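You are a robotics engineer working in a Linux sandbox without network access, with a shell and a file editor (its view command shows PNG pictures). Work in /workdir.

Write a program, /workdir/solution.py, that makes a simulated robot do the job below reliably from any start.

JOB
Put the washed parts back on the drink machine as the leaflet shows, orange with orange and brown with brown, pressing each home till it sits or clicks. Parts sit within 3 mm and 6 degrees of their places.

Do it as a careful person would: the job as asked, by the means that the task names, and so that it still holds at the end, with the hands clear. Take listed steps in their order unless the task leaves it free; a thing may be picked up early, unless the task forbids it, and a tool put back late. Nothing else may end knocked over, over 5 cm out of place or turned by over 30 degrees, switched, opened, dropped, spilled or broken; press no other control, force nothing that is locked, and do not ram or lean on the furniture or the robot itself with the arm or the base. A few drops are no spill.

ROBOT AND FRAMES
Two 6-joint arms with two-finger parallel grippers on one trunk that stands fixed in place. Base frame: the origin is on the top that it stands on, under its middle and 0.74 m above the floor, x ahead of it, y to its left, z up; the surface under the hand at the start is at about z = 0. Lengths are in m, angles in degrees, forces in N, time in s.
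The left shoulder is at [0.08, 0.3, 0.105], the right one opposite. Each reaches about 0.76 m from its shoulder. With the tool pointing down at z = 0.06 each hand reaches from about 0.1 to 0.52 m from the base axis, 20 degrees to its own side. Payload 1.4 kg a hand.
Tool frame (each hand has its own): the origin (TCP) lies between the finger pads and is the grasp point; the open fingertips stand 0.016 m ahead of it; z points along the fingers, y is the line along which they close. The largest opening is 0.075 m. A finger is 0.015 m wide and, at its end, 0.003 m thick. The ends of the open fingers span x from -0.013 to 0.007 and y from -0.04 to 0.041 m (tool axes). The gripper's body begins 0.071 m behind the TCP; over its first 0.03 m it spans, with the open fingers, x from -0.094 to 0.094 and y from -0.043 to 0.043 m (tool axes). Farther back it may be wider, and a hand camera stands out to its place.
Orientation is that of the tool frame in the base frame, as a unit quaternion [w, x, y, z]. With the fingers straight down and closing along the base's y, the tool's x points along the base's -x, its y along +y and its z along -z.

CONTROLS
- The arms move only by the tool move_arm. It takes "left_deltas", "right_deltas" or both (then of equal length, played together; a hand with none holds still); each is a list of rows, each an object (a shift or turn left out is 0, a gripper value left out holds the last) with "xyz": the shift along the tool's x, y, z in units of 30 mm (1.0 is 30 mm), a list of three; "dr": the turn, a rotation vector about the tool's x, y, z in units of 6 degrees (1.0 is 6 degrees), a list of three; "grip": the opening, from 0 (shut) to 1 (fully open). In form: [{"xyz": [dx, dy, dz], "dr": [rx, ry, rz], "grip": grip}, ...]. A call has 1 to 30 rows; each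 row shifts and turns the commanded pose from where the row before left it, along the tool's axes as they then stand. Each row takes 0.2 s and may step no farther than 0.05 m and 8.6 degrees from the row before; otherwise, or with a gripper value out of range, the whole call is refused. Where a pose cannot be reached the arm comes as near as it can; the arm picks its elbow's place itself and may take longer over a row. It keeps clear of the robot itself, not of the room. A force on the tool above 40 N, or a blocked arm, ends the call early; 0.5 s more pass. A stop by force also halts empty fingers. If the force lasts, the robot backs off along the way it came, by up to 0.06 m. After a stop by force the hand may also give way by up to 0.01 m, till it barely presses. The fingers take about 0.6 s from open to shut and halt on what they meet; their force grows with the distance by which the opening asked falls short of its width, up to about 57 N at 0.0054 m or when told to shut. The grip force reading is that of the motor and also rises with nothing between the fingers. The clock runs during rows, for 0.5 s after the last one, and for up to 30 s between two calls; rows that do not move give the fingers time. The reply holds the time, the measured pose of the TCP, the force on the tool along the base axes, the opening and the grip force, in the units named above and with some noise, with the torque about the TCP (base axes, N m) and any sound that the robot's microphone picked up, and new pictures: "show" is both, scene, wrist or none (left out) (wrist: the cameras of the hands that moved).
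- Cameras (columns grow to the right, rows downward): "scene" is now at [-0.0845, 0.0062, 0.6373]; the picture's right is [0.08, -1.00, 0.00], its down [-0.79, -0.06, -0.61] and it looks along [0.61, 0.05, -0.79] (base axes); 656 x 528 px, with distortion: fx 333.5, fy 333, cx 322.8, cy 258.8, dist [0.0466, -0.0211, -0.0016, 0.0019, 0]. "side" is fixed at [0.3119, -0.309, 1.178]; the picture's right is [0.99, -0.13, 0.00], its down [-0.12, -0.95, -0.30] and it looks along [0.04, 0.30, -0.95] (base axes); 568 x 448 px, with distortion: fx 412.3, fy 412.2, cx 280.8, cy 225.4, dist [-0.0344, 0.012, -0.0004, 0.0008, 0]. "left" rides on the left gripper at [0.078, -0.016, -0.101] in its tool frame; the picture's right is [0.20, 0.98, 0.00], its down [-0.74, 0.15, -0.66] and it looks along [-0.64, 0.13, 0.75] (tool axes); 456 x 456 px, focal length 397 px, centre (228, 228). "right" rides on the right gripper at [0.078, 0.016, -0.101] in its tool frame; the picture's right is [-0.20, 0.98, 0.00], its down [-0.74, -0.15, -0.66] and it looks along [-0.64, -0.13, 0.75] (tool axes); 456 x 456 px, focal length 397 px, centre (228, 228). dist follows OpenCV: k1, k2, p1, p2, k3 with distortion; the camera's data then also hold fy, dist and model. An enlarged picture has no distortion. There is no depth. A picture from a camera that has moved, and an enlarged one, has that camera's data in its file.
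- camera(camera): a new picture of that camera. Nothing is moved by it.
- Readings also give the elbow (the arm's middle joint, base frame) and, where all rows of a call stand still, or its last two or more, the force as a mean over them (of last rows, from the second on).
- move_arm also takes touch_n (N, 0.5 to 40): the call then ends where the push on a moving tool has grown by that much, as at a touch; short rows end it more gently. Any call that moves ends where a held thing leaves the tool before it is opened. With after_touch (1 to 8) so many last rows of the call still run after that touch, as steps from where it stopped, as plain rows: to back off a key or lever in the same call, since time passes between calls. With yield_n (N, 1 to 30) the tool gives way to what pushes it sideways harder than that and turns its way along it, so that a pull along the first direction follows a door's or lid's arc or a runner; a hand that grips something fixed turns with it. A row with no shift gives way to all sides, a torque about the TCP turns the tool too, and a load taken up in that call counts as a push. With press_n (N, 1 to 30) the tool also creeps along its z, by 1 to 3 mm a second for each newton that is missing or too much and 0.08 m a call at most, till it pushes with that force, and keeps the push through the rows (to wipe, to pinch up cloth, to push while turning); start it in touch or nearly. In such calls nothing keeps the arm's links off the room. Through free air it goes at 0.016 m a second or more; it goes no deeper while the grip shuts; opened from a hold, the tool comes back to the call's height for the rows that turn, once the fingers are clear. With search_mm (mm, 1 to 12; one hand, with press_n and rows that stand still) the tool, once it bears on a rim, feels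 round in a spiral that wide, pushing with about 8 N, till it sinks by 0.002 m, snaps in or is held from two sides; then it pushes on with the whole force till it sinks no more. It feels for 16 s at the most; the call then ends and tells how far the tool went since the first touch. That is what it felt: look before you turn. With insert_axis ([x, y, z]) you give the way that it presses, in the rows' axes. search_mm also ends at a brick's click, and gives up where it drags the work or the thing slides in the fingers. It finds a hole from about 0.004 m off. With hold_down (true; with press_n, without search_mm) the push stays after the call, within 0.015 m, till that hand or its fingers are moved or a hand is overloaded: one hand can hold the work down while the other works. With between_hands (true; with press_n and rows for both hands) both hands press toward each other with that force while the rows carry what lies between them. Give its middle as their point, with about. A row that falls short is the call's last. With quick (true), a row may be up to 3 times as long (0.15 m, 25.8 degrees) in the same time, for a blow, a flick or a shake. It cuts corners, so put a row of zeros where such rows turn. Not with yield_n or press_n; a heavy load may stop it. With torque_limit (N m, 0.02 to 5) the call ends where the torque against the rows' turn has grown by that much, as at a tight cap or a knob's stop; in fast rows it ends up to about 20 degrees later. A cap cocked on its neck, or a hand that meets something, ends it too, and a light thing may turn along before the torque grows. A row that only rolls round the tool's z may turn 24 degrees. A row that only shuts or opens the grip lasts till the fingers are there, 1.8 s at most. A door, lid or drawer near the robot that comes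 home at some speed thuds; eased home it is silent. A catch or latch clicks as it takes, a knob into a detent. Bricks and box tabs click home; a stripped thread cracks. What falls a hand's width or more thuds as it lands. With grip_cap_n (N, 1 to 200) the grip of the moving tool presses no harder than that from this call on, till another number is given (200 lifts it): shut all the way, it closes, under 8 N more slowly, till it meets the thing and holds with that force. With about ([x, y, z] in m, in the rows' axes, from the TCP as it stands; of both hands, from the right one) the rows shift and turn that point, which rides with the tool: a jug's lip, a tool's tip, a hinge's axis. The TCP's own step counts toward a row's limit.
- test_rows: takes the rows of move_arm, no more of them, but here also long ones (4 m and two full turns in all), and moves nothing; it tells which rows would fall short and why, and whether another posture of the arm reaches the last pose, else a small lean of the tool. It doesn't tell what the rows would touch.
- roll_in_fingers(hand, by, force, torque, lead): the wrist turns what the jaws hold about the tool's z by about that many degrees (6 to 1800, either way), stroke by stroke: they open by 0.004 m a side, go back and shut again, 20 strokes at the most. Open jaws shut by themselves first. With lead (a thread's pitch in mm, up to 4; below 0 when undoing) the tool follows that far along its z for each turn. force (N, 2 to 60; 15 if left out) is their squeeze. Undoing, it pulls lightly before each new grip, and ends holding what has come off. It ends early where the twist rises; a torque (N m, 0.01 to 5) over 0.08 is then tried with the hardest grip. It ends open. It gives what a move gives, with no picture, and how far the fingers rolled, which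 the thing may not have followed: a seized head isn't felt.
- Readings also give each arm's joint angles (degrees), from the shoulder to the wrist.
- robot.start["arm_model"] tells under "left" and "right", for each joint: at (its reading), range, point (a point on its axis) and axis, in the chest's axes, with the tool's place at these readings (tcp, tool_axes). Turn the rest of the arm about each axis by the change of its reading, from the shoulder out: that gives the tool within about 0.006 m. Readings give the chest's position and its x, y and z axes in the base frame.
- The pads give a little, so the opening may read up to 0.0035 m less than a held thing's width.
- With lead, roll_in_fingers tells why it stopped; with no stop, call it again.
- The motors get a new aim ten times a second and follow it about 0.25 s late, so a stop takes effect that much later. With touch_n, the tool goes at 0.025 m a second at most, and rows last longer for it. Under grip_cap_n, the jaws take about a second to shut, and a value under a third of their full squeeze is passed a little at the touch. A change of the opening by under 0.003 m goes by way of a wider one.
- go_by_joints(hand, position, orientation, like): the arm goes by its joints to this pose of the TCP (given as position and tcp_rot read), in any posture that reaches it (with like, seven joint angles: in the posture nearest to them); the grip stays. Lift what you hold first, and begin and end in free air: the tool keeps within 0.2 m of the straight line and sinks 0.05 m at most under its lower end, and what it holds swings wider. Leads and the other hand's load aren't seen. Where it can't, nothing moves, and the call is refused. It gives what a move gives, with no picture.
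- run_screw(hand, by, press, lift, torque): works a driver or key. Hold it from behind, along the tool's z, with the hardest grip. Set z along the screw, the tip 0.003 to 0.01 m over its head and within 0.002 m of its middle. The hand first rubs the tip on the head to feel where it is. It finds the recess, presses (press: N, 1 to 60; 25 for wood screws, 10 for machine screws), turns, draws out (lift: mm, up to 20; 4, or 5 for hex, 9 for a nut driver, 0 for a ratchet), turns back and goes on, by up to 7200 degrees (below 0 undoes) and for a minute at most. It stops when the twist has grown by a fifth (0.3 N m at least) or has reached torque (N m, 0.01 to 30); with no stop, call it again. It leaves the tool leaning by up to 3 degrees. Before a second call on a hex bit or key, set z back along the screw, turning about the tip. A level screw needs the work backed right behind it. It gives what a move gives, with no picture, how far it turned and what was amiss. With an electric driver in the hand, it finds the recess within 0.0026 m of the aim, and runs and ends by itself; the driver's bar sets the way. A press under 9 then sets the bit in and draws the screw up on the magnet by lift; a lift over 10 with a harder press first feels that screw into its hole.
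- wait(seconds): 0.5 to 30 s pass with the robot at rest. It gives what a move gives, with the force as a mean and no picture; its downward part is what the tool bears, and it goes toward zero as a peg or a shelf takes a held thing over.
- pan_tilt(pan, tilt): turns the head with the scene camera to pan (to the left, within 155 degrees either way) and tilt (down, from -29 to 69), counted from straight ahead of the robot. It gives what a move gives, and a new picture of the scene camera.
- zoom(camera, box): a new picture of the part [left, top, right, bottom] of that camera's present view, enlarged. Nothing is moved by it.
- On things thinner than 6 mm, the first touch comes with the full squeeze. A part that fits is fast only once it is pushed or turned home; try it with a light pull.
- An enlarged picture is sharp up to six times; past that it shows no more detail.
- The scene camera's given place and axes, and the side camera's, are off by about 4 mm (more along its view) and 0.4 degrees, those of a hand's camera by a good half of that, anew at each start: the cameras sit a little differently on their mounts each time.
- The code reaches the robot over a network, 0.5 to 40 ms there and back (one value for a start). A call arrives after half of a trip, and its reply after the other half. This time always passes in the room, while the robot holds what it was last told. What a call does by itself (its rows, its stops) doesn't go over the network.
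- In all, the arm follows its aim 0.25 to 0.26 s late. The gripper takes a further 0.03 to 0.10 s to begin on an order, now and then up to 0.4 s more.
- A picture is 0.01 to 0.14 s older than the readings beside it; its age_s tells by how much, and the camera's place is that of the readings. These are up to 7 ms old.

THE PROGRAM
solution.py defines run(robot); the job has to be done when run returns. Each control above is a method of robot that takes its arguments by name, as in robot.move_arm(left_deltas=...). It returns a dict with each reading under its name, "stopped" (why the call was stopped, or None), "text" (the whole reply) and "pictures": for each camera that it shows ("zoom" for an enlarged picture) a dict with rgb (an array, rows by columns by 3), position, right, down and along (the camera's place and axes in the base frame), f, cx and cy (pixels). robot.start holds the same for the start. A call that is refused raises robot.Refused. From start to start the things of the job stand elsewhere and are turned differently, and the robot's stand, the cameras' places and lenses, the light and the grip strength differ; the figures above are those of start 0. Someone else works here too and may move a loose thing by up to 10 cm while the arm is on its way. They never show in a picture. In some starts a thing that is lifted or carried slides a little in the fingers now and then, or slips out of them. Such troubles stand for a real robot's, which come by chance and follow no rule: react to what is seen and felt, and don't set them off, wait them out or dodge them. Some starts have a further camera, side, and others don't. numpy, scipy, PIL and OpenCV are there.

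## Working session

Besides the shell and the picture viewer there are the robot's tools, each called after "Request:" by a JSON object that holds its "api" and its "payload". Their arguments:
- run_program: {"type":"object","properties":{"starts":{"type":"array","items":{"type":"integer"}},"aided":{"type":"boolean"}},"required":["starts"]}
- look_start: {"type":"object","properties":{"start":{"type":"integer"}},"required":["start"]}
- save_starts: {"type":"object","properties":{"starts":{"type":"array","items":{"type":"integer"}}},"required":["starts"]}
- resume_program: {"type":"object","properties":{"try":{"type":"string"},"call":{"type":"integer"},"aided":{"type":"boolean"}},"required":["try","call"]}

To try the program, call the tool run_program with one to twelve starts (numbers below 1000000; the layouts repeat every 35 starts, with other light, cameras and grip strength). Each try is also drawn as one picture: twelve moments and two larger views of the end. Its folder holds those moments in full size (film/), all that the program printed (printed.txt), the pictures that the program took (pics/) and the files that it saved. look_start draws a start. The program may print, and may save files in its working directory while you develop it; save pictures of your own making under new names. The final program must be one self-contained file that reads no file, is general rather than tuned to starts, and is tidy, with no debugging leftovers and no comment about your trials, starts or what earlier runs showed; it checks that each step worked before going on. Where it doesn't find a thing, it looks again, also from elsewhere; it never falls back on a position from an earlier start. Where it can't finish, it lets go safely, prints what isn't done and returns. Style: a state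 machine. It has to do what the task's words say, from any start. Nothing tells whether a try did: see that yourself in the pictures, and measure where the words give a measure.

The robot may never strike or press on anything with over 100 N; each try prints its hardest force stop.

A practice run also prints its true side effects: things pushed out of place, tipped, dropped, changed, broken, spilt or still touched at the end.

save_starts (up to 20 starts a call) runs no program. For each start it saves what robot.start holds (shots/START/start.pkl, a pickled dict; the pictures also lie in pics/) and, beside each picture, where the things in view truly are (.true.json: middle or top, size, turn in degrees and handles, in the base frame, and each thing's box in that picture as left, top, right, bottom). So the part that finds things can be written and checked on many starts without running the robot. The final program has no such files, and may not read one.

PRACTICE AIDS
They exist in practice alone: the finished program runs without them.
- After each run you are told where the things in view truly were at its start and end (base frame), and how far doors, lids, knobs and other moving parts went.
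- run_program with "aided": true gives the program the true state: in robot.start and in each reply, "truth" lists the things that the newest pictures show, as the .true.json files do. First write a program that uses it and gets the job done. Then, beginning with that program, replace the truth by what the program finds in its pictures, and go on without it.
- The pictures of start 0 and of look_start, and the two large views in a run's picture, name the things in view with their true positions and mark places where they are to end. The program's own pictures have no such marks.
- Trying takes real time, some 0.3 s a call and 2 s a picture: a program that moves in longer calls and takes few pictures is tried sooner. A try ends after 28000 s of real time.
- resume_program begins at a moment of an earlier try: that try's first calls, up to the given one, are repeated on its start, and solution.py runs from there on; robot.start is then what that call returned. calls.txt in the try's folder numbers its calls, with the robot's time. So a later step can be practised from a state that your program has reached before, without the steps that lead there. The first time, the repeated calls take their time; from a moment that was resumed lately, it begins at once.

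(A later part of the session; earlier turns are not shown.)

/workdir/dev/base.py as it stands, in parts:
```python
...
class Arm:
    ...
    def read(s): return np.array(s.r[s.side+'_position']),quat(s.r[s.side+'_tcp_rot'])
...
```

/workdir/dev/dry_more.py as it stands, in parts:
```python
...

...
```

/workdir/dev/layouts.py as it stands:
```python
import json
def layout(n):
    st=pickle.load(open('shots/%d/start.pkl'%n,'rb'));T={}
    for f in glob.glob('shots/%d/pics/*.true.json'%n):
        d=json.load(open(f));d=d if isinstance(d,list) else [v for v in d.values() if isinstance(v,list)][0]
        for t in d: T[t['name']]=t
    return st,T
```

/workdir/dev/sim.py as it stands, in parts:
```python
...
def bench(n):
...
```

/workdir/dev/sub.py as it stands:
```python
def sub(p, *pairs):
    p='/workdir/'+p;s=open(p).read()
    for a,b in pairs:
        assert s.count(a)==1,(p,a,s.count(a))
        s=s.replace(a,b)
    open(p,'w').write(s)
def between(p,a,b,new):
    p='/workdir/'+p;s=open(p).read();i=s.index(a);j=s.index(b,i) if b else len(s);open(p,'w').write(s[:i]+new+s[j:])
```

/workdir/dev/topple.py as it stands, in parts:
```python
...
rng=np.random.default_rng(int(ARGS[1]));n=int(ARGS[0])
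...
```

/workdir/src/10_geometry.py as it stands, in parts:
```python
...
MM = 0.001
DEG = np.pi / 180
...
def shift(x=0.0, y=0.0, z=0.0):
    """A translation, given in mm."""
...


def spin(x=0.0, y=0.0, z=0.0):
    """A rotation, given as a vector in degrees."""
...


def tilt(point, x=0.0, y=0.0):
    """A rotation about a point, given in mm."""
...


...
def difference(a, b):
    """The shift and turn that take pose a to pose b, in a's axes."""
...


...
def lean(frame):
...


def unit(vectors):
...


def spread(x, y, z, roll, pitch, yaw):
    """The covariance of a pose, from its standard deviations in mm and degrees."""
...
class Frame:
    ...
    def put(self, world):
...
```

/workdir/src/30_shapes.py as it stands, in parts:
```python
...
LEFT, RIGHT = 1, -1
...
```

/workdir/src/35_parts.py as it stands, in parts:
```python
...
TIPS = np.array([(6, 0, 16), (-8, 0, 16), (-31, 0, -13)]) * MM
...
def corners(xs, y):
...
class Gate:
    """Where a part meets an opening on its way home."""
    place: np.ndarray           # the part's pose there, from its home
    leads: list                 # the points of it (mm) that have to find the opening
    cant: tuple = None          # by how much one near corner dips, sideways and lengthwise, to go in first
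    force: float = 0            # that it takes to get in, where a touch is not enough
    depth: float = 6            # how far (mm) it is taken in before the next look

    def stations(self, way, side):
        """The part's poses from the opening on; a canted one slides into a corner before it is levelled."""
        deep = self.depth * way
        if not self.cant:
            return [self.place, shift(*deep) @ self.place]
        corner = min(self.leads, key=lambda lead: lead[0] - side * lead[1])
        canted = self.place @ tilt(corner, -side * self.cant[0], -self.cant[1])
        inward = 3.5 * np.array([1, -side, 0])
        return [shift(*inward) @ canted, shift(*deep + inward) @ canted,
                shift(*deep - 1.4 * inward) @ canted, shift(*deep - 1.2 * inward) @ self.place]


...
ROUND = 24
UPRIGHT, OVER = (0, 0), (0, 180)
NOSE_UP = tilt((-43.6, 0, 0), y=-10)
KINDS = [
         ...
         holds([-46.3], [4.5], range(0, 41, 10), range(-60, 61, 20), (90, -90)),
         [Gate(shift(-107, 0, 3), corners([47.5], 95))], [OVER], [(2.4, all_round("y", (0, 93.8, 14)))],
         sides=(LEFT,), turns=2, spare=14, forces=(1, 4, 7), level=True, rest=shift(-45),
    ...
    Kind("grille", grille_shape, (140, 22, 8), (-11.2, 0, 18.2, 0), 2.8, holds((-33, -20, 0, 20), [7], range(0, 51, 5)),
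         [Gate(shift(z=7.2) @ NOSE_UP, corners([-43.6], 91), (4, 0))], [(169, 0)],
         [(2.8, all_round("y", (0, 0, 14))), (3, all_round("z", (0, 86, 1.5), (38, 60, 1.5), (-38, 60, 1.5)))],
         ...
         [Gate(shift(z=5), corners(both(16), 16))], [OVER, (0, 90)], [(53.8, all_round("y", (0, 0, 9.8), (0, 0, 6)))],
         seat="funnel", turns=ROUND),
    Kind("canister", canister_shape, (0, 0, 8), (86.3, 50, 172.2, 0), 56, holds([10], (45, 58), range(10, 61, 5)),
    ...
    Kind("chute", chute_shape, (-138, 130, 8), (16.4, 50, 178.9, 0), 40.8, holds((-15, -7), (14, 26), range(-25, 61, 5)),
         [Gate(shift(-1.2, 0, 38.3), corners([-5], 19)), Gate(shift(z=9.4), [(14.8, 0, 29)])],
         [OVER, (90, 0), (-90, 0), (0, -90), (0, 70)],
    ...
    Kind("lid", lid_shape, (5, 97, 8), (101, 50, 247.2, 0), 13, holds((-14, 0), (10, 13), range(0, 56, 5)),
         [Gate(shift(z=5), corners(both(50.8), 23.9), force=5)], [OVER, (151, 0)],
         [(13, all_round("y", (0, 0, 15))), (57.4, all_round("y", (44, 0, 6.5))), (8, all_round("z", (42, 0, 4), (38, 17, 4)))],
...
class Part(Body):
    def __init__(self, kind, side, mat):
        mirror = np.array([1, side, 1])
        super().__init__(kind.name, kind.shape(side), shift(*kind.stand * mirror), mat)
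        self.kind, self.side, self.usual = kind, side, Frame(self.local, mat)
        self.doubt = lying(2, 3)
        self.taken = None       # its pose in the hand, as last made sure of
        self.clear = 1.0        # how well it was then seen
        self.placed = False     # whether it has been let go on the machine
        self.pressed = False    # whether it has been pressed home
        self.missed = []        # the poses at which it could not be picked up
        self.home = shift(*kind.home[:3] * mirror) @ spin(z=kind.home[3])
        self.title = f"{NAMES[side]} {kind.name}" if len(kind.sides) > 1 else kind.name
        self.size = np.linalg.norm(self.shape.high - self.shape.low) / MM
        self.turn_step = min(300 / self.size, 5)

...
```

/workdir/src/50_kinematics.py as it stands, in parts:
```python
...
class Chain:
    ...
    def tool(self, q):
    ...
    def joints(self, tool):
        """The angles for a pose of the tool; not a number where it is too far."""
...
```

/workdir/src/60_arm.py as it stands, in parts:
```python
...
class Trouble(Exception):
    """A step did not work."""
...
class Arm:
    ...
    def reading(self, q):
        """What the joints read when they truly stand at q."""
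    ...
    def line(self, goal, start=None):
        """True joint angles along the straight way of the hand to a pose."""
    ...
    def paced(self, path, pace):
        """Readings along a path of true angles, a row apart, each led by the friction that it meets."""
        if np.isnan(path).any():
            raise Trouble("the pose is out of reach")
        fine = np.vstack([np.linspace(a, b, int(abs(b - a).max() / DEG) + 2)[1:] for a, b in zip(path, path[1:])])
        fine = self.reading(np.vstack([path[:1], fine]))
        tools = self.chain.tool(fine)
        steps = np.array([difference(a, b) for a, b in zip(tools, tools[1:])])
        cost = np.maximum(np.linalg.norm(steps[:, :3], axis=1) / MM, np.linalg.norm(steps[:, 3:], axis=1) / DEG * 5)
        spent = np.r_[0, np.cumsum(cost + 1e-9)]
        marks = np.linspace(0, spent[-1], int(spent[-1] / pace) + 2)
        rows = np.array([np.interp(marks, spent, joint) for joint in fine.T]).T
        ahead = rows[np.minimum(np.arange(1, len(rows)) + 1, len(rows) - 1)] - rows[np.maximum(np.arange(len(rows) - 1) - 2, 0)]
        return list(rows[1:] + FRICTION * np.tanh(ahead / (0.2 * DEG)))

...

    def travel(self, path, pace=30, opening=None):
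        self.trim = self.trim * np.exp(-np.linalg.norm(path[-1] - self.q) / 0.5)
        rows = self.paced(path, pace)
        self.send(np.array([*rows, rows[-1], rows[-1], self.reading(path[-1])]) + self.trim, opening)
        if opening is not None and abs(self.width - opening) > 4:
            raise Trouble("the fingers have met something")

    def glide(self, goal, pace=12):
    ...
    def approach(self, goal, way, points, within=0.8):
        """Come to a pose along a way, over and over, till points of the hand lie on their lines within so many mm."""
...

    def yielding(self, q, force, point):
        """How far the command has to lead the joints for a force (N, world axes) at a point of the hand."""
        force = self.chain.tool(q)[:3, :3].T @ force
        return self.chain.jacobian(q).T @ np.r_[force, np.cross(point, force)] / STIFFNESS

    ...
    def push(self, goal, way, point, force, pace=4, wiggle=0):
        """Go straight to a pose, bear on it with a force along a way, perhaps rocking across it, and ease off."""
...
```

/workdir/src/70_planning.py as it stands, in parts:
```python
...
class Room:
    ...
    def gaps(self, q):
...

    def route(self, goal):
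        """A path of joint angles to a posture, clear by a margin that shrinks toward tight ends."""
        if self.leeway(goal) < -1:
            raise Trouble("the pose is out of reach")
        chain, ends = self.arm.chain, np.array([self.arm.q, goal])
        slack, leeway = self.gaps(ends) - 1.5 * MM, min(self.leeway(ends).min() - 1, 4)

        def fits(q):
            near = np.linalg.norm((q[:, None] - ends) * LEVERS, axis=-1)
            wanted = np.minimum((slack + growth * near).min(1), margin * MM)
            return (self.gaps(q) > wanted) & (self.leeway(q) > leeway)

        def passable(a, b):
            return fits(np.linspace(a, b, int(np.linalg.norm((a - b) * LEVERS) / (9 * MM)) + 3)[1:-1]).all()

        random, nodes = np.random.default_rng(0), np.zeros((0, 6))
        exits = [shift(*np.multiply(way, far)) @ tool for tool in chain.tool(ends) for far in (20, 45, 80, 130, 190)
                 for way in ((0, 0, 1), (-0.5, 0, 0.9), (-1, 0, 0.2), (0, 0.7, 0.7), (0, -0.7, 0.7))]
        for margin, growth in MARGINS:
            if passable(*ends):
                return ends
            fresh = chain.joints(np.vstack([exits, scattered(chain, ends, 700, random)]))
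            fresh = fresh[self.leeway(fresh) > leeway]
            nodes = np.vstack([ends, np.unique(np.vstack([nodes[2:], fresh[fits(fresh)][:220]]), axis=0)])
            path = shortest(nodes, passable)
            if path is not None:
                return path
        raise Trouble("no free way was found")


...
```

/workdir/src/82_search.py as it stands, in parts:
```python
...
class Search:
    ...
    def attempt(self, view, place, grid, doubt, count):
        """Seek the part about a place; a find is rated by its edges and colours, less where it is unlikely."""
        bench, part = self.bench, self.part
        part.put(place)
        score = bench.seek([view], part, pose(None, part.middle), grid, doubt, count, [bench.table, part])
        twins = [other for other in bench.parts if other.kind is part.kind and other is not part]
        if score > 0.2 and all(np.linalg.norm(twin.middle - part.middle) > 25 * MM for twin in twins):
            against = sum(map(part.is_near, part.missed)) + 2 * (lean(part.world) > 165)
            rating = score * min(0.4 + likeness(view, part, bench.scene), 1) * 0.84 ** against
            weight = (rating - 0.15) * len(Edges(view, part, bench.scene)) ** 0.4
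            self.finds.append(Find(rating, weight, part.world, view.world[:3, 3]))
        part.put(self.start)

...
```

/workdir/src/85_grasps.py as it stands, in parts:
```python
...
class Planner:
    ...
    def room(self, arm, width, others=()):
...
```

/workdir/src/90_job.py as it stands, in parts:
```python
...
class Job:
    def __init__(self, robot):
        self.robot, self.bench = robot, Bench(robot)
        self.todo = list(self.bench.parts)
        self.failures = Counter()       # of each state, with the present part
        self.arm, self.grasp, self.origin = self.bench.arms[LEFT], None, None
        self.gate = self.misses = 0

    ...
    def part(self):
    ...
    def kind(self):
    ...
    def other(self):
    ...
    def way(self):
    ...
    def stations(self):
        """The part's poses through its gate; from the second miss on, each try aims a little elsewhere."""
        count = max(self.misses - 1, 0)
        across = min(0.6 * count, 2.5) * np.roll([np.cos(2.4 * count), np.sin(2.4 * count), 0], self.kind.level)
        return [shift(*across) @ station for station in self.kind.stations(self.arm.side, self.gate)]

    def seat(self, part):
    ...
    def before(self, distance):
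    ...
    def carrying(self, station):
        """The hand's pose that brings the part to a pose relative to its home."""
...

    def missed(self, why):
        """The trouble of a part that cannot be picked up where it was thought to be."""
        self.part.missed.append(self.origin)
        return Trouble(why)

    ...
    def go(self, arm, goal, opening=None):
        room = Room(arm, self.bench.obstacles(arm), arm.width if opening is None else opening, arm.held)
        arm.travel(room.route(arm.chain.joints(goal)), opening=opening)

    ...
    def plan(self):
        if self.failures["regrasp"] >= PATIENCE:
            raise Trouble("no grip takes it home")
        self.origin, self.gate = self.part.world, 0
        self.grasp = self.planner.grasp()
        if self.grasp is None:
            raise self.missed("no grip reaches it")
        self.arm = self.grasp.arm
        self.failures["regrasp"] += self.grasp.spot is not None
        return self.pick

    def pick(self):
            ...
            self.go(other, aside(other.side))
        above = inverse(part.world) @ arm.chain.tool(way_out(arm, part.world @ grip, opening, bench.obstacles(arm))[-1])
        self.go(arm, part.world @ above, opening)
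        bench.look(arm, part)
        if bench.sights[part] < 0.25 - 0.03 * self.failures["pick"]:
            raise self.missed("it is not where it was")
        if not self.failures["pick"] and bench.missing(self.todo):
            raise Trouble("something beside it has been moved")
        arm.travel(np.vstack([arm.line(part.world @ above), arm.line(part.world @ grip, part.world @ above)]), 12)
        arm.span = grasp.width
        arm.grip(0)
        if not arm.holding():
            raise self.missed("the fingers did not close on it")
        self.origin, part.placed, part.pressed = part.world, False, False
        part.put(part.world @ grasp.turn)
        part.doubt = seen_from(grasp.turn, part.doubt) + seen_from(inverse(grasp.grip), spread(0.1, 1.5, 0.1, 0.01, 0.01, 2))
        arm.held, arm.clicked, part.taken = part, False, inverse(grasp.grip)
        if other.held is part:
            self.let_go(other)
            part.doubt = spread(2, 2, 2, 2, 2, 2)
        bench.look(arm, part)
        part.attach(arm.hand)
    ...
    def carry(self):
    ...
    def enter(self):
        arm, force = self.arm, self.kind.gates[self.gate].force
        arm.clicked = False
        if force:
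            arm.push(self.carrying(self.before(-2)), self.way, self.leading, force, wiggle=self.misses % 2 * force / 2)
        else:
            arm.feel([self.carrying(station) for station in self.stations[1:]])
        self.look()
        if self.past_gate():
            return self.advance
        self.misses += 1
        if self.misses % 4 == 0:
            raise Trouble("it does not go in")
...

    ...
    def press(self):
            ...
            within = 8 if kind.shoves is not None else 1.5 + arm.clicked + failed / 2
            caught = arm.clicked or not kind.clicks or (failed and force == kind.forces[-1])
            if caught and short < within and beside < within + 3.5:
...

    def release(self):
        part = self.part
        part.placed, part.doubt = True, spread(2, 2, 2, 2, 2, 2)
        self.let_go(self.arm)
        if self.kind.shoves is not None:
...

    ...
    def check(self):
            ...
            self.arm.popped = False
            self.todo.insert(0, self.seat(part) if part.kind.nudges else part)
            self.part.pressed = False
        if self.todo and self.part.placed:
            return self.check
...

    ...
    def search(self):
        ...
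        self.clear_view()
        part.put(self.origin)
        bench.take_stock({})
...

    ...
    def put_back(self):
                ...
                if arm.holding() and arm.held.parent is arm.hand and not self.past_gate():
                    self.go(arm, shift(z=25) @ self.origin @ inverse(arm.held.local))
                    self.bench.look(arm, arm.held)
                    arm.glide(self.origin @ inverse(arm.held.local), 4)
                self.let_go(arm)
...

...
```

```bash
cd /workdir && cat src/10_geometry.py | sed -n 1,40p && cat > /tmp/e.py <<'E'
exec(open('/workdir/dev/sub.py').read())
sub('src/60_arm.py',
('''        """Readings along a path of true angles, a row apart, each led by the friction that it meets."""
        if np.isnan(path).any():
            raise Trouble("the pose is out of reach")
        fine = np.vstack([np.linspace(a, b, int(abs(b - a).max() / DEG) + 2)[1:] for a, b in zip(path, path[1:])])
        fine = self.reading(np.vstack([path[:1], fine]))
        tools = self.chain.tool(fine)
        steps = np.array([difference(a, b) for a, b in zip(tools, tools[1:])])
        cost = np.maximum(np.linalg.norm(steps[:, :3], axis=1) / MM, np.linalg.norm(steps[:, 3:], axis=1) / DEG * 5)
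        spent = np.r_[0, np.cumsum(cost + 1e-9)]
        marks = np.linspace(0, spent[-1], int(spent[-1] / pace) + 2)
''','''        """Readings a row apart along a path of true angles, each led by the friction that it meets.

        The pace is in mm a row: a number, or a function of the angles on the way."""
        if np.isnan(path).any():
            raise Trouble("the pose is out of reach")
        fine = np.vstack([np.linspace(a, b, int(abs(b - a).max() / DEG) + 2)[1:] for a, b in zip(path, path[1:])])
        pace, fine = pace(fine) if callable(pace) else pace, self.reading(np.vstack([path[:1], fine]))
        tools = self.chain.tool(fine)
        steps = np.array([difference(a, b) for a, b in zip(tools, tools[1:])])
        cost = np.maximum(np.linalg.norm(steps[:, :3], axis=1) / MM, np.linalg.norm(steps[:, 3:], axis=1) / DEG * 5)
        spent = np.r_[0, np.cumsum(cost / pace + 1e-9)]
        marks = np.linspace(0, spent[-1], int(spent[-1]) + 2)
'''),
('def travel(self, path, pace=30, opening=None):','def travel(self, path, pace, opening=None):'),
('''    def yielding(self''','''    def descend(self, above, goal):
        """Come to a pose by way of another; tells how far (mm) from it the fingertips end."""
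        def miss():
            return np.linalg.norm(carry(self.hand.world, TIPS[0]) - carry(goal, TIPS[0])) / MM

        self.travel(np.vstack([self.line(above), self.line(goal, above)]), 12)
        if miss() > 3.5:
            self.approach(goal, unit((goal - above)[:3, 3]), TIPS[:2], 1.2)
            self.trim = np.zeros(6)
        return miss()

    def yielding(self'''))
sub('src/70_planning.py',
('''    def route(self, goal):''','''    def pace(self, q):
        """How fast (mm a row) to pass some postures: slowly where it is tight, as the soft arm cuts corners."""
        return np.interp(-maximum_filter(-self.gaps(q), 9) / MM, (14, 32), (12, 30))

    def route(self, goal):'''))
sub('src/35_parts.py',
('''    depth: float = 6 ''','''    wiggle: float = 0           # the force with which it is rocked about on the rim after a miss
    depth: float = 6 '''),
('[Gate(shift(-107, 0, 3), corners([47.5], 95))], [OVER], [(2.4','[Gate(shift(-107, 0, 5) @ spin(y=-1.5), corners([47.5], 95), depth=9)],\n         [OVER], [(2.4'),
('Gate(shift(-1.2, 0, 38.3), corners([-5], 19))','Gate(shift(-1.2, 0, 38.3), corners([-5], 19), wiggle=3)'),
('23.9), force=5)','23.9), force=5, wiggle=2.5)'),
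('seat="funnel", turns=ROUND),','seat="funnel", turns=ROUND, forces=(8, 15, 22)),'),
('''        self.taken = None ''','''        self.origin = None      # where it last lay
        self.taken = None '''),
('''        self.missed = [] ''','''        self.clicks = kind.clicks
        self.missed = [] '''),
('corners([-43.6], 91)','corners([-43.8], 91)'),('tilt((-43.6, 0, 0)','tilt((-43.8, 0, 0)'))
sub('src/82_search.py',('0.84 ** against','0.75 ** against'),('sum(map(part.is_near, part.missed)) + 2 * (lean(part.world) > 165)','sum(map(part.is_near, part.missed)) + 1.2 * (lean(part.world) > 165)'))
sub('src/90_job.py',
('self.arm, self.grasp, self.origin = self.bench.arms[LEFT], None, None','self.arm, self.grasp = self.bench.arms[LEFT], None'),
('across = min(0.6 * count, 2.5) *','across = 0.6 * (count % 5) *'),
('self.part.missed.append(self.origin)','self.part.missed.append(self.part.origin)'),
('room.route(arm.chain.joints(goal)), opening=opening)','room.route(arm.chain.joints(goal)), room.pace, opening)'),
('self.origin, self.gate = self.part.world, 0','self.part.origin, self.gate = self.part.world, 0'),
('''        arm.travel(np.vstack([arm.line(part.world @ above), arm.line(part.world @ grip, part.world @ above)]), 12)
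''','''        if arm.descend(part.world @ above, part.world @ grip) > 7 + 2 * self.failures["pick"]:
            raise Trouble("the fingers have met something")
'''),
('''            raise self.missed("the fingers did not close on it")
        self.origin, part.placed''','''            raise (self.missed if self.failures["pick"] else Trouble)("the fingers did not close on it")
        part.origin, part.placed'''),
('''        arm, force = self.arm, self.kind.gates[self.gate].force
        arm.clicked = False
        if force:
            arm.push(self.carrying(self.before(-2)), self.way, self.leading, force, wiggle=self.misses % 2 * force / 2)
''','''        arm, gate = self.arm, self.kind.gates[self.gate]
        arm.clicked, wiggle = False, self.misses % 2 * gate.wiggle
        if gate.force or wiggle:
            arm.push(self.carrying(self.before(-2 if gate.force else -4)), self.way, self.leading, gate.force, wiggle=wiggle)
'''),
('caught = arm.clicked or not kind.clicks or (','caught = arm.clicked or not (self.part.clicks or arm.popped) or ('),
('''        part.placed, part.doubt = True, spread(2, 2, 2, 2, 2, 2)
''','''        part.origin, part.placed, part.doubt = part.world, True, spread(2, 2, 2, 2, 2, 2)
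'''),
('''            self.todo.insert(0, self.seat(part) if part.kind.nudges else part)
            self.part.pressed = False
''','''            self.todo.insert(0, self.unlatched(part))
            self.part.pressed, self.part.clicks = False, True
            raise Trouble("a latch has let go")
'''),
('''    def missed(self, why):''','''    def unlatched(self, part):
        """What to press again after a latch was heard to let go: of the parts that top a stack, the one most out of line."""
        tops = [other for other in self.bench.parts if other.placed and other.side == part.side
                and other.kind.shoves is None and (other is part or other.name in ("trap", "canister"))]
        return min(tops, key=lambda top: self.bench.sights[top] if self.bench.due[top] > 40 else 0.5, default=part)

    def missed(self, why):'''),
('part.put(self.origin)','part.put(part.origin)'),
('shift(z=25) @ self.origin @','shift(z=25) @ arm.held.origin @'),('arm.glide(self.origin @','arm.glide(arm.held.origin @'),
)
E
python3 /tmp/e.py; grep -n "origin" src/*.py | cut -c1-150
```

```text
import re
from collections import Counter
from contextlib import suppress
from dataclasses import dataclass, replace
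from itertools import product

import cv2
import numpy as np
from scipy.linalg import block_diag
from scipy.ndimage import maximum_filter
from scipy.sparse.csgraph import dijkstra
from scipy.spatial import ConvexHull
from scipy.spatial.transform import Rotation

MM = 0.001
DEG = np.pi / 180


# --------------------------------------------------------------------------
# Rigid motions
# --------------------------------------------------------------------------

def turn(vector):
    """Rotation matrix of a rotation vector."""
    return cv2.Rodrigues(np.asarray(vector, float).reshape(3, 1))[0]


def turn_vector(matrix):
    return Rotation.from_matrix(matrix).as_rotvec()


def pose(matrix=None, position=(0, 0, 0)):
    result = np.eye(4)
    if matrix is not None:
        result[:3, :3] = matrix
    result[:3, 3] = position
    return result


def shift(x=0.0, y=0.0, z=0.0):
src/20_solids.py:82:        origin, ways = carry(inverse(self.place), eye), rays @ self.place[:3, :3]
src/20_solids.py:86:                roots = [(h0 - origin[2]) / ways[:, 2]]
src/20_solids.py:89:                radius = r0 + slope * (origin[2] - h0)
src/20_solids.py:91:                b = ways[:, :2] @ origin[:2] - radius * slope * ways[:, 2]
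src/20_solids.py:92:                root = np.sqrt(b * b - a * (origin[:2] @ origin[:2] - radius ** 2))
src/20_solids.py:95:                point = origin + ways * depth[:, None]
src/35_parts.py:157:        self.origin = None      # where it last lay
src/35_parts.py:170:        """Its pose when it lies in some way on a level, with its middle over the origin."""
src/90_job.py:129:        self.part.missed.append(self.part.origin)
src/90_job.py:216:        self.part.origin, self.gate = self.part.world, 0
src/90_job.py:243:        part.origin, part.placed, part.pressed = part.world, False, False
src/90_job.py:346:        part.origin, part.placed, part.doubt = part.world, True, spread(2, 2, 2, 2, 2, 2)
src/90_job.py:433:        part.put(part.origin)
src/90_job.py:465:                    self.go(arm, shift(z=25) @ arm.held.origin @ inverse(arm.held.local))
src/90_job.py:467:                    arm.glide(arm.held.origin @ inverse(arm.held.local), 4)
```

```bash
cd /workdir && cp -r src old/src_ctx12a && python3 - <<'E'
import re,glob
for d in sorted(glob.glob('/workdir/runs/02[3-7]*/log.txt')):
    st=None;L=open(d).read().split('\n');lifts=0;out=[]
    for i,l in enumerate(L):
        m=re.search(r'\[(\d+) .*== (\w+) ((?:left |right )?\w*)',l)
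        if m:
            st=(m[2],m[3]);lifts+=m[2]=='lift'
        if 'TROUBLE' in l and ('left the tool' in l or 'slipped' in l) and 'INJECT' not in L[i-1]:
            t=[re.search(r' t ([0-9.]+) F',x) for x in L[max(i-3,0):i]];t=[x[1] for x in t if x]
            nxt=next((re.sub(r'.*TRUE off','T',x)[:60] for x in L[i:i+40] if ' search ' in x and 'NOW' in x),'')
            case=next((x.split('CASE')[1][:90] for x in L[i:i+30] if 'CASE' in x),'')
            out.append('    %s %s %s t=%s %s %s'%(l.split()[0],st,re.findall(r'row \d+',l),t[-1:],nxt,case))
    print(d.split('/')[-2],'lifts',lifts,*(['\n'+'\n'.join(out)] if out else []))
E
```

```text
023_start1 lifts 0
023_start2 lifts 0
023_start3 lifts 0
023_start4 lifts 0 
    [29 ('carry', 'pan') ['row 3'] t=['58.4']  
    [355 ('carry', 'left auger') ['row 1'] t=['571.7']  
024_start10 lifts 18 
    [49 ('lift', 'pan') ['row 5'] t=['106.0'] T [288. 256.   0.] yaw -93.0 tilt 0 ERR [-0.6  0.6 -0.4] 
024_start11 lifts 18 
    [568 ('carry', 'right auger') ['row 11'] t=['963.4'] T [ -50. -153. -180.] yaw 89.0 tilt 135 ERR [-3.7  5.3  6.8] 
024_start12 lifts 18
024_start5 lifts 18
024_start6 lifts 14
024_start7 lifts 16
024_start8 lifts 19
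024_start9 lifts 17 
    [87 ('set_down', 'grille') [] t=['178.0'] T [ -27. -259. -164.] yaw -90.0 tilt 0 ERR [-0.1 -0.9 -0.4] 
025_start13 lifts 7
025_start14 lifts 8 
    [168 ('lift', 'right auger') ['row 6'] t=['256.3'] T [ -22.  418. -238.] yaw -92.0 tilt 0 ERR [  20.8 -727.2    
025_start15 lifts 7
025_start16 lifts 7
025_start17 lifts 7
025_start18 lifts 7
025_start19 lifts 7
025_start6 lifts 7
026_start0 lifts 15
026_start13 lifts 16 
    [48 ('carry', 'pan') ['row 29'] t=['87.7'] T [-126.   16.   -8.] yaw -93.0 tilt 0 ERR [385.9 232.9   8.  59 pan [([0.152, -0.044, 0.009], -93.0, 0)]
    [1850 ('set_down', 'panel') ['row 24'] t=['3553.9'] T [-116.   -4. -132.] yaw 144.0 tilt 90 ERR [ 36.3 -69.9 118  1860 panel [([0.135, -0.064, 0.021], 144.0, 90)]
026_start14 lifts 22
026_start15 lifts 22
026_start16 lifts 29 
    [262 ('set_down', 'right nozzle') ['row 8'] t=['428.0'] T [   6. -213. -119.] yaw -94.0 tilt 0 ERR [-6.2  2.2  9.9]  272 right nozzle [([0.195, -0.173, 0.011], -25.0, 70)]
    [362 ('pick', 'right funnel') ['row 2'] t=['581.8'] T [  73. -162. -172.] yaw -94.0 tilt 0 ERR [ 7.8 -5.1 -8.3]  372 right funnel [([0.295, -0.225, 0.028], -81.0, 0)]
    [717 ('put_back', 'right auger') [] t=['1170.3'] T [   6.  309. -238.] yaw -91.0 tilt 0 ERR [ 1.1  0.6 -2.1] 
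026_start17 lifts 26
026_start18 lifts 24
026_start19 lifts 24
027_start35 lifts 18
027_start41 lifts 17
027_start43 lifts 19
027_start45 lifts 20
027_start48 lifts 21 
    [857 ('lift', 'left auger') ['row 6'] t=['1208.6'] T [  34.  135. -172.] yaw -90.0 tilt 26 ERR [ 1.2  0.8 -0.1]  867 left auger [([0.4, 0.125, 0.023], -90.0, 26)]
027_start49 lifts 20
027_start51 lifts 22 
    [221 ('set_down', 'grille') ['row 14'] t=['410.4'] T [-107.  -60.  -10.] yaw -84.0 tilt 12 ERR [-3.4  0.2  6.1]  231 grille [([0.17, -0.02, 0.019], -84.0, 12)]
027_start54 lifts 20
```

```bash
cd /workdir && cat dev/topple.py; cat dev/sim.py; cat dev/dry.py | head -70; grep -h "CASE" runs/026*/log.txt | grep -E "pan|grille|auger|panel|canister" | sed -e 's/.*CASE [0-9]*//' | sort | uniq | cut -c1-80 | tr '\n' ';'
```

```text
"""planning for toppled parts: python3 dev/topple.py layout seed [kinds]"""
import os,sys
ARGS=sys.argv[1:];sys.argv=sys.argv[:1]
exec(open('/workdir/dev/dry.py').read())
rng=np.random.default_rng(int(ARGS[1]));n=int(ARGS[0])
for kind in KINDS:
  if ARGS[2:] and kind.name not in ARGS[2:]: continue
  for tumble in (UPRIGHT,*kind.tumbles):
    b=bench(n);J=Job(b.robot);J.bench=b;NOTE.clear();t0=time.time()
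    part=[p for p in b.parts if p.kind is kind][rng.integers(len(kind.sides))];k=b.parts.index(part)
    for p in b.parts[:k]: p.parent=b.machine;p.local=p.home
    J.todo=[part]
    for s,a in b.arms.items(): put_arm(a,aside(s))
    while True:
        T=shift(rng.uniform(100,480),part.side*rng.uniform(-20,380))@spin(z=rng.uniform(-180,180))@part.resting(tumble)
        if clearance(place_beads(T,outline_beads(part.shape)),[x for x in b.standing(part) if x is not b.table and x.name!='mat'])<3*MM: continue
        for z in (0,8.1):
            if clearance(place_beads(shift(z=z)@T,outline_beads(part.shape)),list(b.mats.values()))>0: break
        else: continue
        part.put(shift(z=z)@T);break
    at=(part.middle/MM).round();STATE=J.plan;steps=0
    while STATE and STATE.__name__!='align' and steps<16:
        try:
            name=STATE.__name__;t1=time.time();STATE=STATE();steps+=1
            if name=='plan': NOTE.append('%s%s w%g s%.0f %.0fs'%(J.grasp.arm.name[0],'' if J.grasp.spot is None else ':hand' if J.grasp.handed else ':stage',J.grasp.width,J.grasp.strain,time.time()-t1)+('' if J.grasp.spot is None else ' z%.0f up%.1f'%(J.grasp.spot[2,3]/MM,J.grasp.spot[2,2])))
        except Trouble as e: NOTE.append('FAIL %s: %s'%(STATE.__name__,e));break
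    print(part.title,tumble,at,round(heading(part.world)),NOTE,flush=True)
"""offline bench from saved starts: exec(open('dev/sim.py').read())"""
import sys,glob,pickle,time,json
exec(''.join(open(f).read() for f in sorted(glob.glob('/workdir/src/*.py'))))
exec(open('/workdir/dev/layouts.py').read())
np.set_printoptions(precision=2,suppress=True,linewidth=200)
U6=np.array([1e3]*3+[1/DEG]*3)
def six(T): return difference(np.eye(4),T)*U6
class Fake:
    def __init__(s,start): s.start=start
def bench(n):
    st,T=layout(n);b=Bench(Fake(st));b.machine.local=shift(289,40 if n!=13 else -60)
    for s,k in((1,'orange canister'),(-1,'cocoa canister')): b.mats[s].local=pose(None,[*T[k]['centre'][:2],0])@spin(z=T[k]['yaw']+90)
    b.head.local=camera_pose(st['pictures']['scene']);b.overview=View(st['pictures']['scene'],b.head)
    return b
def put_arm(a,T,width=75):
    a.read=a.chain.joints(T);a.width=width
    for s,f in zip(SIDES,a.fingers): f.local=shift(y=s*width/2)
    a.reckon()
def render(b,frame,f=397,size=(456,456),centre=None,k=1,flip=False):
    v=View(dict(f=f/k,cx=(centre or size)[0]/(1 if centre else 2)/k,cy=(centre or size)[1]/(1 if centre else 2)/k,rgb=np.zeros((size[1]//k,size[0]//k,3))),frame)
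    px=np.stack(np.meshgrid(np.arange(v.size[0]),np.arange(v.size[1])),-1).reshape(-1,2).astype(float)
    d,n,c=trace(b.scene,v.world[:3,3],v.rays(px));c[c[:,0]<0]=(150,120,170)
    im=(c*(0.6+0.3*n[:,2:]+0.15*n[:,1:2])*1.3).clip(0,255).reshape(v.size[1],v.size[0],3).astype(np.uint8)
    return im[::-1,::-1] if flip else im
"""dry run of the whole job with a perfect robot: planning only"""
import os;os.environ['OMP_NUM_THREADS']=os.environ['OPENBLAS_NUM_THREADS']='1'
exec(open('/workdir/dev/sim.py').read())
NOTE=[];ROWS=[0]
def moved(a,q,opening=None):
    if np.isnan(q).any(): raise Trouble('nan')
    if a.chain.leeway(q)<1: NOTE.append('LEE%d'%a.chain.leeway(q))
    put_arm(a,a.chain.tool(q),a.width if opening is None else opening);return True
def travel(a,path,pace=30,opening=None,**k): ROWS[0]+=len(a.paced(path,pace))+6;return moved(a,path[-1],opening)
Arm.travel=travel
Arm.feel=lambda a,goals: moved(a,a.chain.joints(goals[-1]))
Arm.approach=Arm.push=lambda a,goal,*x,**k: moved(a,a.chain.joints(goal))
Arm.ease=lambda a: True
def grip(a,o):
    a.shut=o==0;moved(a,a.q,o or (J.grasp.width if STATE.__name__=='pick' else J.kind.width*bool(J.kind.nudges)))
Arm.grip=grip
Arm.coax=lambda a,goal,*x: moved(a,a.chain.joints(goal))
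Bench.look=Bench.find_fingers=lambda *a,**k: 1.0
Bench.survey=Bench.remember=lambda b,*a: None
Bench.missing=lambda b,p: []
Arm.clicked=property(lambda a:True,lambda a,v:None)
_route=Room.route
def route(s,g):
    t=time.time();r=_route(s,g);t=time.time()-t
    if t>2: NOTE.append('%s:%s:%.0fs'%(J.todo and J.part.title,STATE.__name__,t))
    return r
Room.route=route
if os.path.exists('/workdir/dev/dry_more.py'): exec(open('/workdir/dev/dry_more.py').read())
for n in map(int,sys.argv[1:]):
    b=bench(n);J=Job(b.robot);J.bench=b;b.sights=__import__('collections').defaultdict(lambda:1.0);J.todo=list(b.parts);STATE=J.rise;NOTE.clear();t0=time.time();ROWS[0]=0
    while STATE:
        try:
            if STATE.__name__=='set_down': NOTE.append(('hand:' if J.grasp.handed else 'stage:')+J.part.title)
            t1=time.time();name=STATE.__name__;STATE=STATE()
            if name=='plan' and (time.time()-t1>6 or J.grasp.strain>14): NOTE.append('plan %s %.0fs s%.0f'%(J.part.title,time.time()-t1,J.grasp.strain))
        except Trouble as e:
            NOTE.append('FAIL %s %s: %s'%(J.todo and J.part.title,STATE.__name__,e))
            if not J.todo: break
            p=J.todo.pop(0);p.parent=b.machine;p.local=p.home;STATE=J.plan if J.todo else None
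            for s,a in b.arms.items(): a.held=None;put_arm(a,aside(s))
    print(n,'%.0fs'%(time.time()-t0),'travel %.0fs'%(ROWS[0]*.2),NOTE,flush=True)
 grille [([0.201, 0.055, 0.03], -55.0, 13)]; grille [([0.518, -0.308, 0.019], -89.0, 0)]; grille [([0.521, -0.307, 0.019], -89.0, 0)]; left auger [([0.233, 0.209, 0.018], 100.0, 129)]; left auger [([0.237, 0.217, 0.018], 112.0, 103)]; left auger [([0.246, 0.165, 0.008], -96.0, 77)]; left auger [([0.28, 0.078, 0.145], 10.0, 15)]; left auger [([0.368, 0.238, 0.023], -92.0, 0)]; left canister [([0.425, 0.308, 0.048], -92.0, 0)]; pan [([0.152, -0.044, 0.009], -93.0, 0)]; pan [([0.526, 0.301, 0.017], -89.0, 0)]; pan [([0.529, 0.291, 0.017], -91.0, 0)]; pan [([0.539, 0.191, 0.017], -90.0, 0)]; pan [([0.57, 0.295, 0.017], -93.0, 0)]; panel [([0.135, -0.064, 0.021], 144.0, 90)]; panel [([0.218, -0.114, 0.009], -49.0, 87)]; panel [([0.314, -0.283, 0.015], 86.0, 100)]; panel [([0.318, -0.282, 0.011], 83.0, 90)]; panel [([0.462, -0.141, 0.036], 0.0, 5)]; right auger [([0.055, -0.074, 0.008], -76.0, 170)]; right auger [([0.353, -0.28, 0.023], -82.0, 0)]; right auger [([0.372, -0.396, 0.016], -86.0, 62)]; right auger [([0.373, -0.408, 0.016], 94.0, 126)]; right auger [([0.388, -0.174, 0.023], -89.0, 0)]; right canister [([0.364, -0.353, 0.048], -82.0, 0)]; right canister [([0.494, -0.1, 0.079], -29.0, 47)];
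```

```bash
cd /workdir && python3 - <<'E'
exec(open('/workdir/dev/sub.py').read())
sub('dev/topple.py',("shift(rng.uniform(100,480),part.side*rng.uniform(-20,380))","shift(rng.uniform(110,430),part.side*rng.uniform(-40,330))"),("for tumble in (UPRIGHT,*kind.tumbles):","for tumble in (UPRIGHT,UPRIGHT,*kind.tumbles[:2]):"))
E
(for s in 1 2 3; do python3 dev/topple.py $s $s pan grille auger panel canister; done > /tmp/t1.txt 2>&1 &  for s in 4 5 6; do python3 dev/topple.py $s $s pan grille auger panel canister; done > /tmp/t2.txt 2>&1; wait); cat /tmp/t1.txt /tmp/t2.txt | sort | sed -e "s/'//g" | cut -c1-170
```

```text
grille (0, 0) [ 143. -106.   10.] -131 [l:stage w2.8 s12 2s z0 up1.0, FAIL pick: it is not where it was]
grille (0, 0) [ 170. -185.   18.] 12 [r:stage w2.8 s12 2s z0 up1.0, FAIL pick: it is not where it was]
grille (0, 0) [ 173. -222.   10.] -178 [r:stage w2.8 s15 1s z0 up1.0, FAIL pick: it is not where it was]
grille (0, 0) [ 173. -253.   10.] 6 [FAIL plan: no grip reaches it]
grille (0, 0) [ 193. -294.   10.] 179 [FAIL plan: no grip reaches it]
grille (0, 0) [ 209. -128.   18.] -100 [r w2.8 s9 1s, FAIL pick: it is not where it was]
grille (0, 0) [ 226. -209.   18.] 115 [l w2.8 s5 0s, FAIL pick: it is not where it was]
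grille (0, 0) [ 390. -319.   18.] 23 [r:stage w2.8 s15 1s z0 up1.0, FAIL pick: it is not where it was]
grille (0, 0) [ 394. -295.   18.] 145 [r w2.8 s5 0s, FAIL pick: it is not where it was]
grille (0, 0) [137.  -0.  10.] 19 [l:stage w2.8 s12 2s z0 up1.0, FAIL pick: it is not where it was]
grille (0, 0) [153. -54.  10.] -2 [l:stage w2.8 s13 1s z0 up1.0, FAIL pick: it is not where it was]
grille (0, 0) [177. -97.  18.] 50 [r:stage w2.8 s11 2s z0 up1.0, FAIL pick: it is not where it was]
grille (169, 0) [ 162. -101.   18.] -116 [FAIL plan: no grip reaches it]
grille (169, 0) [ 182. -144.   10.] 16 [FAIL plan: no grip reaches it]
grille (169, 0) [134. -86.  10.] -108 [FAIL plan: no grip reaches it]
grille (169, 0) [141. -99.  10.] -16 [FAIL plan: no grip reaches it]
grille (169, 0) [150. -54.  10.] -16 [FAIL plan: no grip reaches it]
grille (169, 0) [153. -69.  10.] 87 [FAIL plan: no grip reaches it]
left auger (0, 0) [122. 123.   7.] -169 [r:stage w13.4 s12 8s z7 up1.0, FAIL pick: it is not where it was]
left auger (0, 0) [124. -27.   7.] 92 [r w14.8 s9 5s, FAIL pick: it is not where it was]
left auger (0, 0) [176. 325.   7.] -72 [l w14.8 s8 0s, FAIL pick: it is not where it was]
left auger (0, 0) [201. 141.  16.] 66 [r w14.8 s4 0s, FAIL pick: it is not where it was]
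left auger (0, 0) [212. 217.  16.] 14 [r w14.8 s4 0s, left auger:pick:2s, FAIL pick: it is not where it was]
left auger (0, 0) [409. 179.  16.] 179 [l:stage w13.4 s15 4s z7 up1.0, FAIL pick: it is not where it was]
left canister (-90, 0) [331. 244.  36.] 41 [l:stage w2.9 s14 3s z28 up0.0, FAIL pick: it is not where it was]
left canister (-90, 0) [425. 289.  36.] -50 [l:stage w36.5 s11 2s z70 up0.0, FAIL pick: it is not where it was]
left canister (0, 0) [202. 249.  40.] -173 [l:stage w56 s9 6s z0 up1.0, FAIL pick: it is not where it was]
left canister (0, 0) [225. 221.  48.] -50 [l:stage w2.9 s9 4s z0 up1.0, FAIL pick: it is not where it was]
left canister (0, 0) [279. 198.  48.] -12 [l:stage w2.9 s10 3s z0 up1.0, FAIL pick: it is not where it was]
left canister (0, 0) [384. 285.  48.] 17 [l w56 s2 0s, FAIL pick: it is not where it was]
left canister (90, 0) [162. 189.  28.] 90 [l:stage w36.5 s12 2s z70 up0.0, FAIL pick: it is not where it was]
left canister (90, 0) [192. 236.  28.] -51 [l:stage w2.9 s36 3s z28 up0.0, FAIL pick: it is not where it was]
left canister (90, 0) [212. 229.  36.] -169 [l:stage w36.5 s12 3s z70 up0.0, FAIL pick: it is not where it was]
left canister (90, 0) [232. 199.  36.] 1 [l:stage w36.5 s14 2s z70 up0.0, FAIL pick: it is not where it was]
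left canister (90, 0) [319. 307.  36.] -66 [l:stage w36.5 s13 2s z70 up0.0, FAIL pick: it is not where it was]
pan (0, 0) [114.  70.   9.] -176 [l w2.4 s5 0s, FAIL pick: it is not where it was]
pan (0, 0) [118. -16.   9.] 167 [r w2.4 s4 0s, FAIL pick: it is not where it was]
pan (0, 0) [125.   9.   9.] 1 [r w2.4 s4 0s, FAIL pick: it is not where it was]
pan (0, 0) [129.  65.   9.] 21 [l w2.4 s3 0s, FAIL pick: it is not where it was]
pan (0, 0) [131.  89.   9.] 9 [l w2.4 s3 0s, FAIL pick: it is not where it was]
pan (0, 0) [139.  61.   9.] -17 [l w2.4 s3 0s, FAIL pick: it is not where it was]
pan (0, 0) [149.  29.   9.] -1 [l w2.4 s3 0s, FAIL pick: it is not where it was]
pan (0, 0) [154. -28.   9.] -2 [l w2.4 s3 0s, FAIL pick: it is not where it was]
pan (0, 0) [164.  53.   9.] 178 [l w2.4 s3 0s, FAIL pick: it is not where it was]
pan (0, 0) [180. 182.  17.] 139 [l w2.4 s3 0s, FAIL pick: it is not where it was]
pan (0, 0) [202. 310.   9.] 166 [l w2.4 s3 0s, FAIL pick: it is not where it was]
pan (0, 0) [417. 223.  17.] 86 [l:stage w2.4 s18 2s z0 up1.0, FAIL pick: it is not where it was]
pan (0, 180) [110. -36.   9.] 176 [FAIL plan: no grip reaches it]
pan (0, 180) [138.  36.   9.] 7 [FAIL plan: no grip reaches it]
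pan (0, 180) [139.  38.   9.] -3 [FAIL plan: no grip reaches it]
pan (0, 180) [145.   7.   9.] -174 [FAIL plan: no grip reaches it]
pan (0, 180) [159. 114.  17.] 163 [FAIL plan: no grip reaches it]
pan (0, 180) [169. 229.  17.] 173 [FAIL plan: no grip reaches it]
panel (-90, 0) [ 119. -151.    3.] -47 [r:stage w54.8 s34 6s z2 up0.0, FAIL pick: it is not where it was]
panel (-90, 0) [ 137. -130.   11.] 143 [r:hand w54.8 s11 8s z236 up0.9, FAIL pick: it is not where it was]
panel (-90, 0) [ 169. -124.    3.] 120 [r:hand w54.8 s16 4s z236 up0.9, FAIL pick: it is not where it was]
panel (-90, 0) [ 272. -284.   11.] -2 [r:hand w54.8 s15 4s z236 up0.9, FAIL pick: it is not where it was]
panel (-90, 0) [ 409. -294.   11.] 77 [r:hand w54.8 s15 4s z236 up0.9, FAIL pick: it is not where it was]
panel (-90, 0) [156. -73.   3.] 111 [r:hand w54.8 s16 4s z236 up0.9, FAIL pick: it is not where it was]
panel (0, 0) [ 154. -117.   27.] 13 [l w5 s7 0s, panel:pick:2s, FAIL pick: it is not where it was]
panel (0, 0) [ 219. -231.   36.] 61 [r:hand w5 s9 5s z0 up1.0, FAIL pick: it is not where it was]
panel (0, 0) [ 220. -177.   36.] 155 [r:hand w5 s9 6s z0 up1.0, FAIL pick: it is not where it was]
panel (0, 0) [ 235. -136.   36.] -28 [l w5 s6 0s, FAIL pick: it is not where it was]
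panel (0, 0) [ 265. -134.   35.] 134 [r:hand w5 s10 6s z0 up1.0, FAIL pick: it is not where it was]
panel (0, 0) [ 300. -190.   36.] 131 [r:hand w5 s13 10s z168 up0.8, FAIL pick: it is not where it was]
panel (0, 0) [ 327. -183.   36.] -9 [l w5 s5 0s, FAIL pick: it is not where it was]
panel (0, 0) [ 340. -282.   36.] 48 [r:hand w5 s10 10s z168 up0.8, FAIL pick: it is not where it was]
panel (0, 0) [ 402. -311.   36.] -20 [l w5 s5 0s, FAIL pick: it is not where it was]
panel (0, 0) [ 404. -319.   36.] 41 [r:hand w5 s10 10s z168 up0.8, FAIL pick: it is not where it was]
panel (0, 0) [ 423. -220.   36.] 41 [r:hand w5 s9 12s z104 up0.8, FAIL pick: it is not where it was]
panel (0, 0) [114. -17.  27.] 75 [r:hand w5 s10 13s z168 up0.8, FAIL pick: it is not where it was]
panel (90, 0) [ 205. -138.   11.] -8 [r:hand w54.8 s12 8s z115 up0.4, FAIL pick: it is not where it was]
panel (90, 0) [ 304. -230.   11.] -133 [r:hand w54.8 s14 4s z240 up-0.3, FAIL pick: it is not where it was]
panel (90, 0) [ 306. -306.   11.] 68 [r:hand w54.8 s15 4s z240 up-0.3, FAIL pick: it is not where it was]
panel (90, 0) [ 402. -247.   11.] 94 [r:hand w54.8 s14 4s z240 up-0.3, FAIL pick: it is not where it was]
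panel (90, 0) [ 410. -275.   11.] -137 [r:hand w54.8 s14 5s z240 up-0.3, FAIL pick: it is not where it was]
panel (90, 0) [ 416. -262.   11.] -24 [r:hand w54.8 s18 3s z206 up-0.0, FAIL pick: it is not where it was]
right auger (0, 0) [ 157. -133.    7.] -13 [r w14.8 s6 0s, FAIL pick: it is not where it was]
right auger (0, 0) [ 239. -167.   16.] -158 [l:stage w13.4 s13 6s z7 up1.0, FAIL pick: it is not where it was]
right auger (0, 0) [ 394. -225.   16.] 175 [r:stage w13.4 s13 5s z7 up1.0, FAIL pick: it is not where it was]
right auger (0, 0) [ 394. -231.   16.] -33 [r:stage w13.4 s12 6s z7 up1.0, FAIL pick: it is not where it was]
right auger (0, 0) [128.   9.   7.] 143 [r w14.8 s6 0s, FAIL pick: it is not where it was]
right auger (0, 0) [147. -40.   7.] 81 [r w14.8 s9 6s, FAIL pick: it is not where it was]
right canister (-90, 0) [125. -60.  28.] 12 [l:stage w2.9 s14 7s z28 up0.0, FAIL pick: it is not where it was]
right canister (-90, 0) [138. -97.  28.] -62 [l:stage w2.9 s14 2s z70 up0.0, FAIL pick: it is not where it was]
right canister (-90, 0) [144. -92.  28.] 37 [r:stage w36.5 s18 2s z70 up0.0, FAIL pick: it is not where it was]
right canister (-90, 0) [162. -93.  28.] 124 [r:stage w36.5 s11 4s z70 up0.0, FAIL pick: it is not where it was]
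right canister (0, 0) [ 152. -190.   40.] -67 [l w56 s4 0s, FAIL pick: it is not where it was]
right canister (0, 0) [ 201. -233.   48.] -7 [r:stage w56 s7 3s z0 up1.0, FAIL pick: it is not where it was]
right canister (0, 0) [ 203. -231.   40.] -83 [l w56 s3 0s, FAIL pick: it is not where it was]
right canister (0, 0) [ 226. -287.   40.] -105 [l w56 s3 0s, FAIL pick: it is not where it was]
right canister (0, 0) [ 256. -167.   48.] 93 [r w56 s2 0s, FAIL pick: it is not where it was]
right canister (0, 0) [ 359. -254.   48.] -67 [r w56 s2 0s, FAIL pick: it is not where it was]
right canister (0, 0) [ 394. -305.   48.] -64 [r w56 s2 0s, FAIL pick: it is not where it was]
right canister (0, 0) [172. -49.  40.] -91 [l w56 s4 0s, FAIL pick: it is not where it was]
right canister (90, 0) [ 180. -108.   28.] 145 [r:stage w36.5 s12 2s z70 up0.0, FAIL pick: it is not where it was]
```

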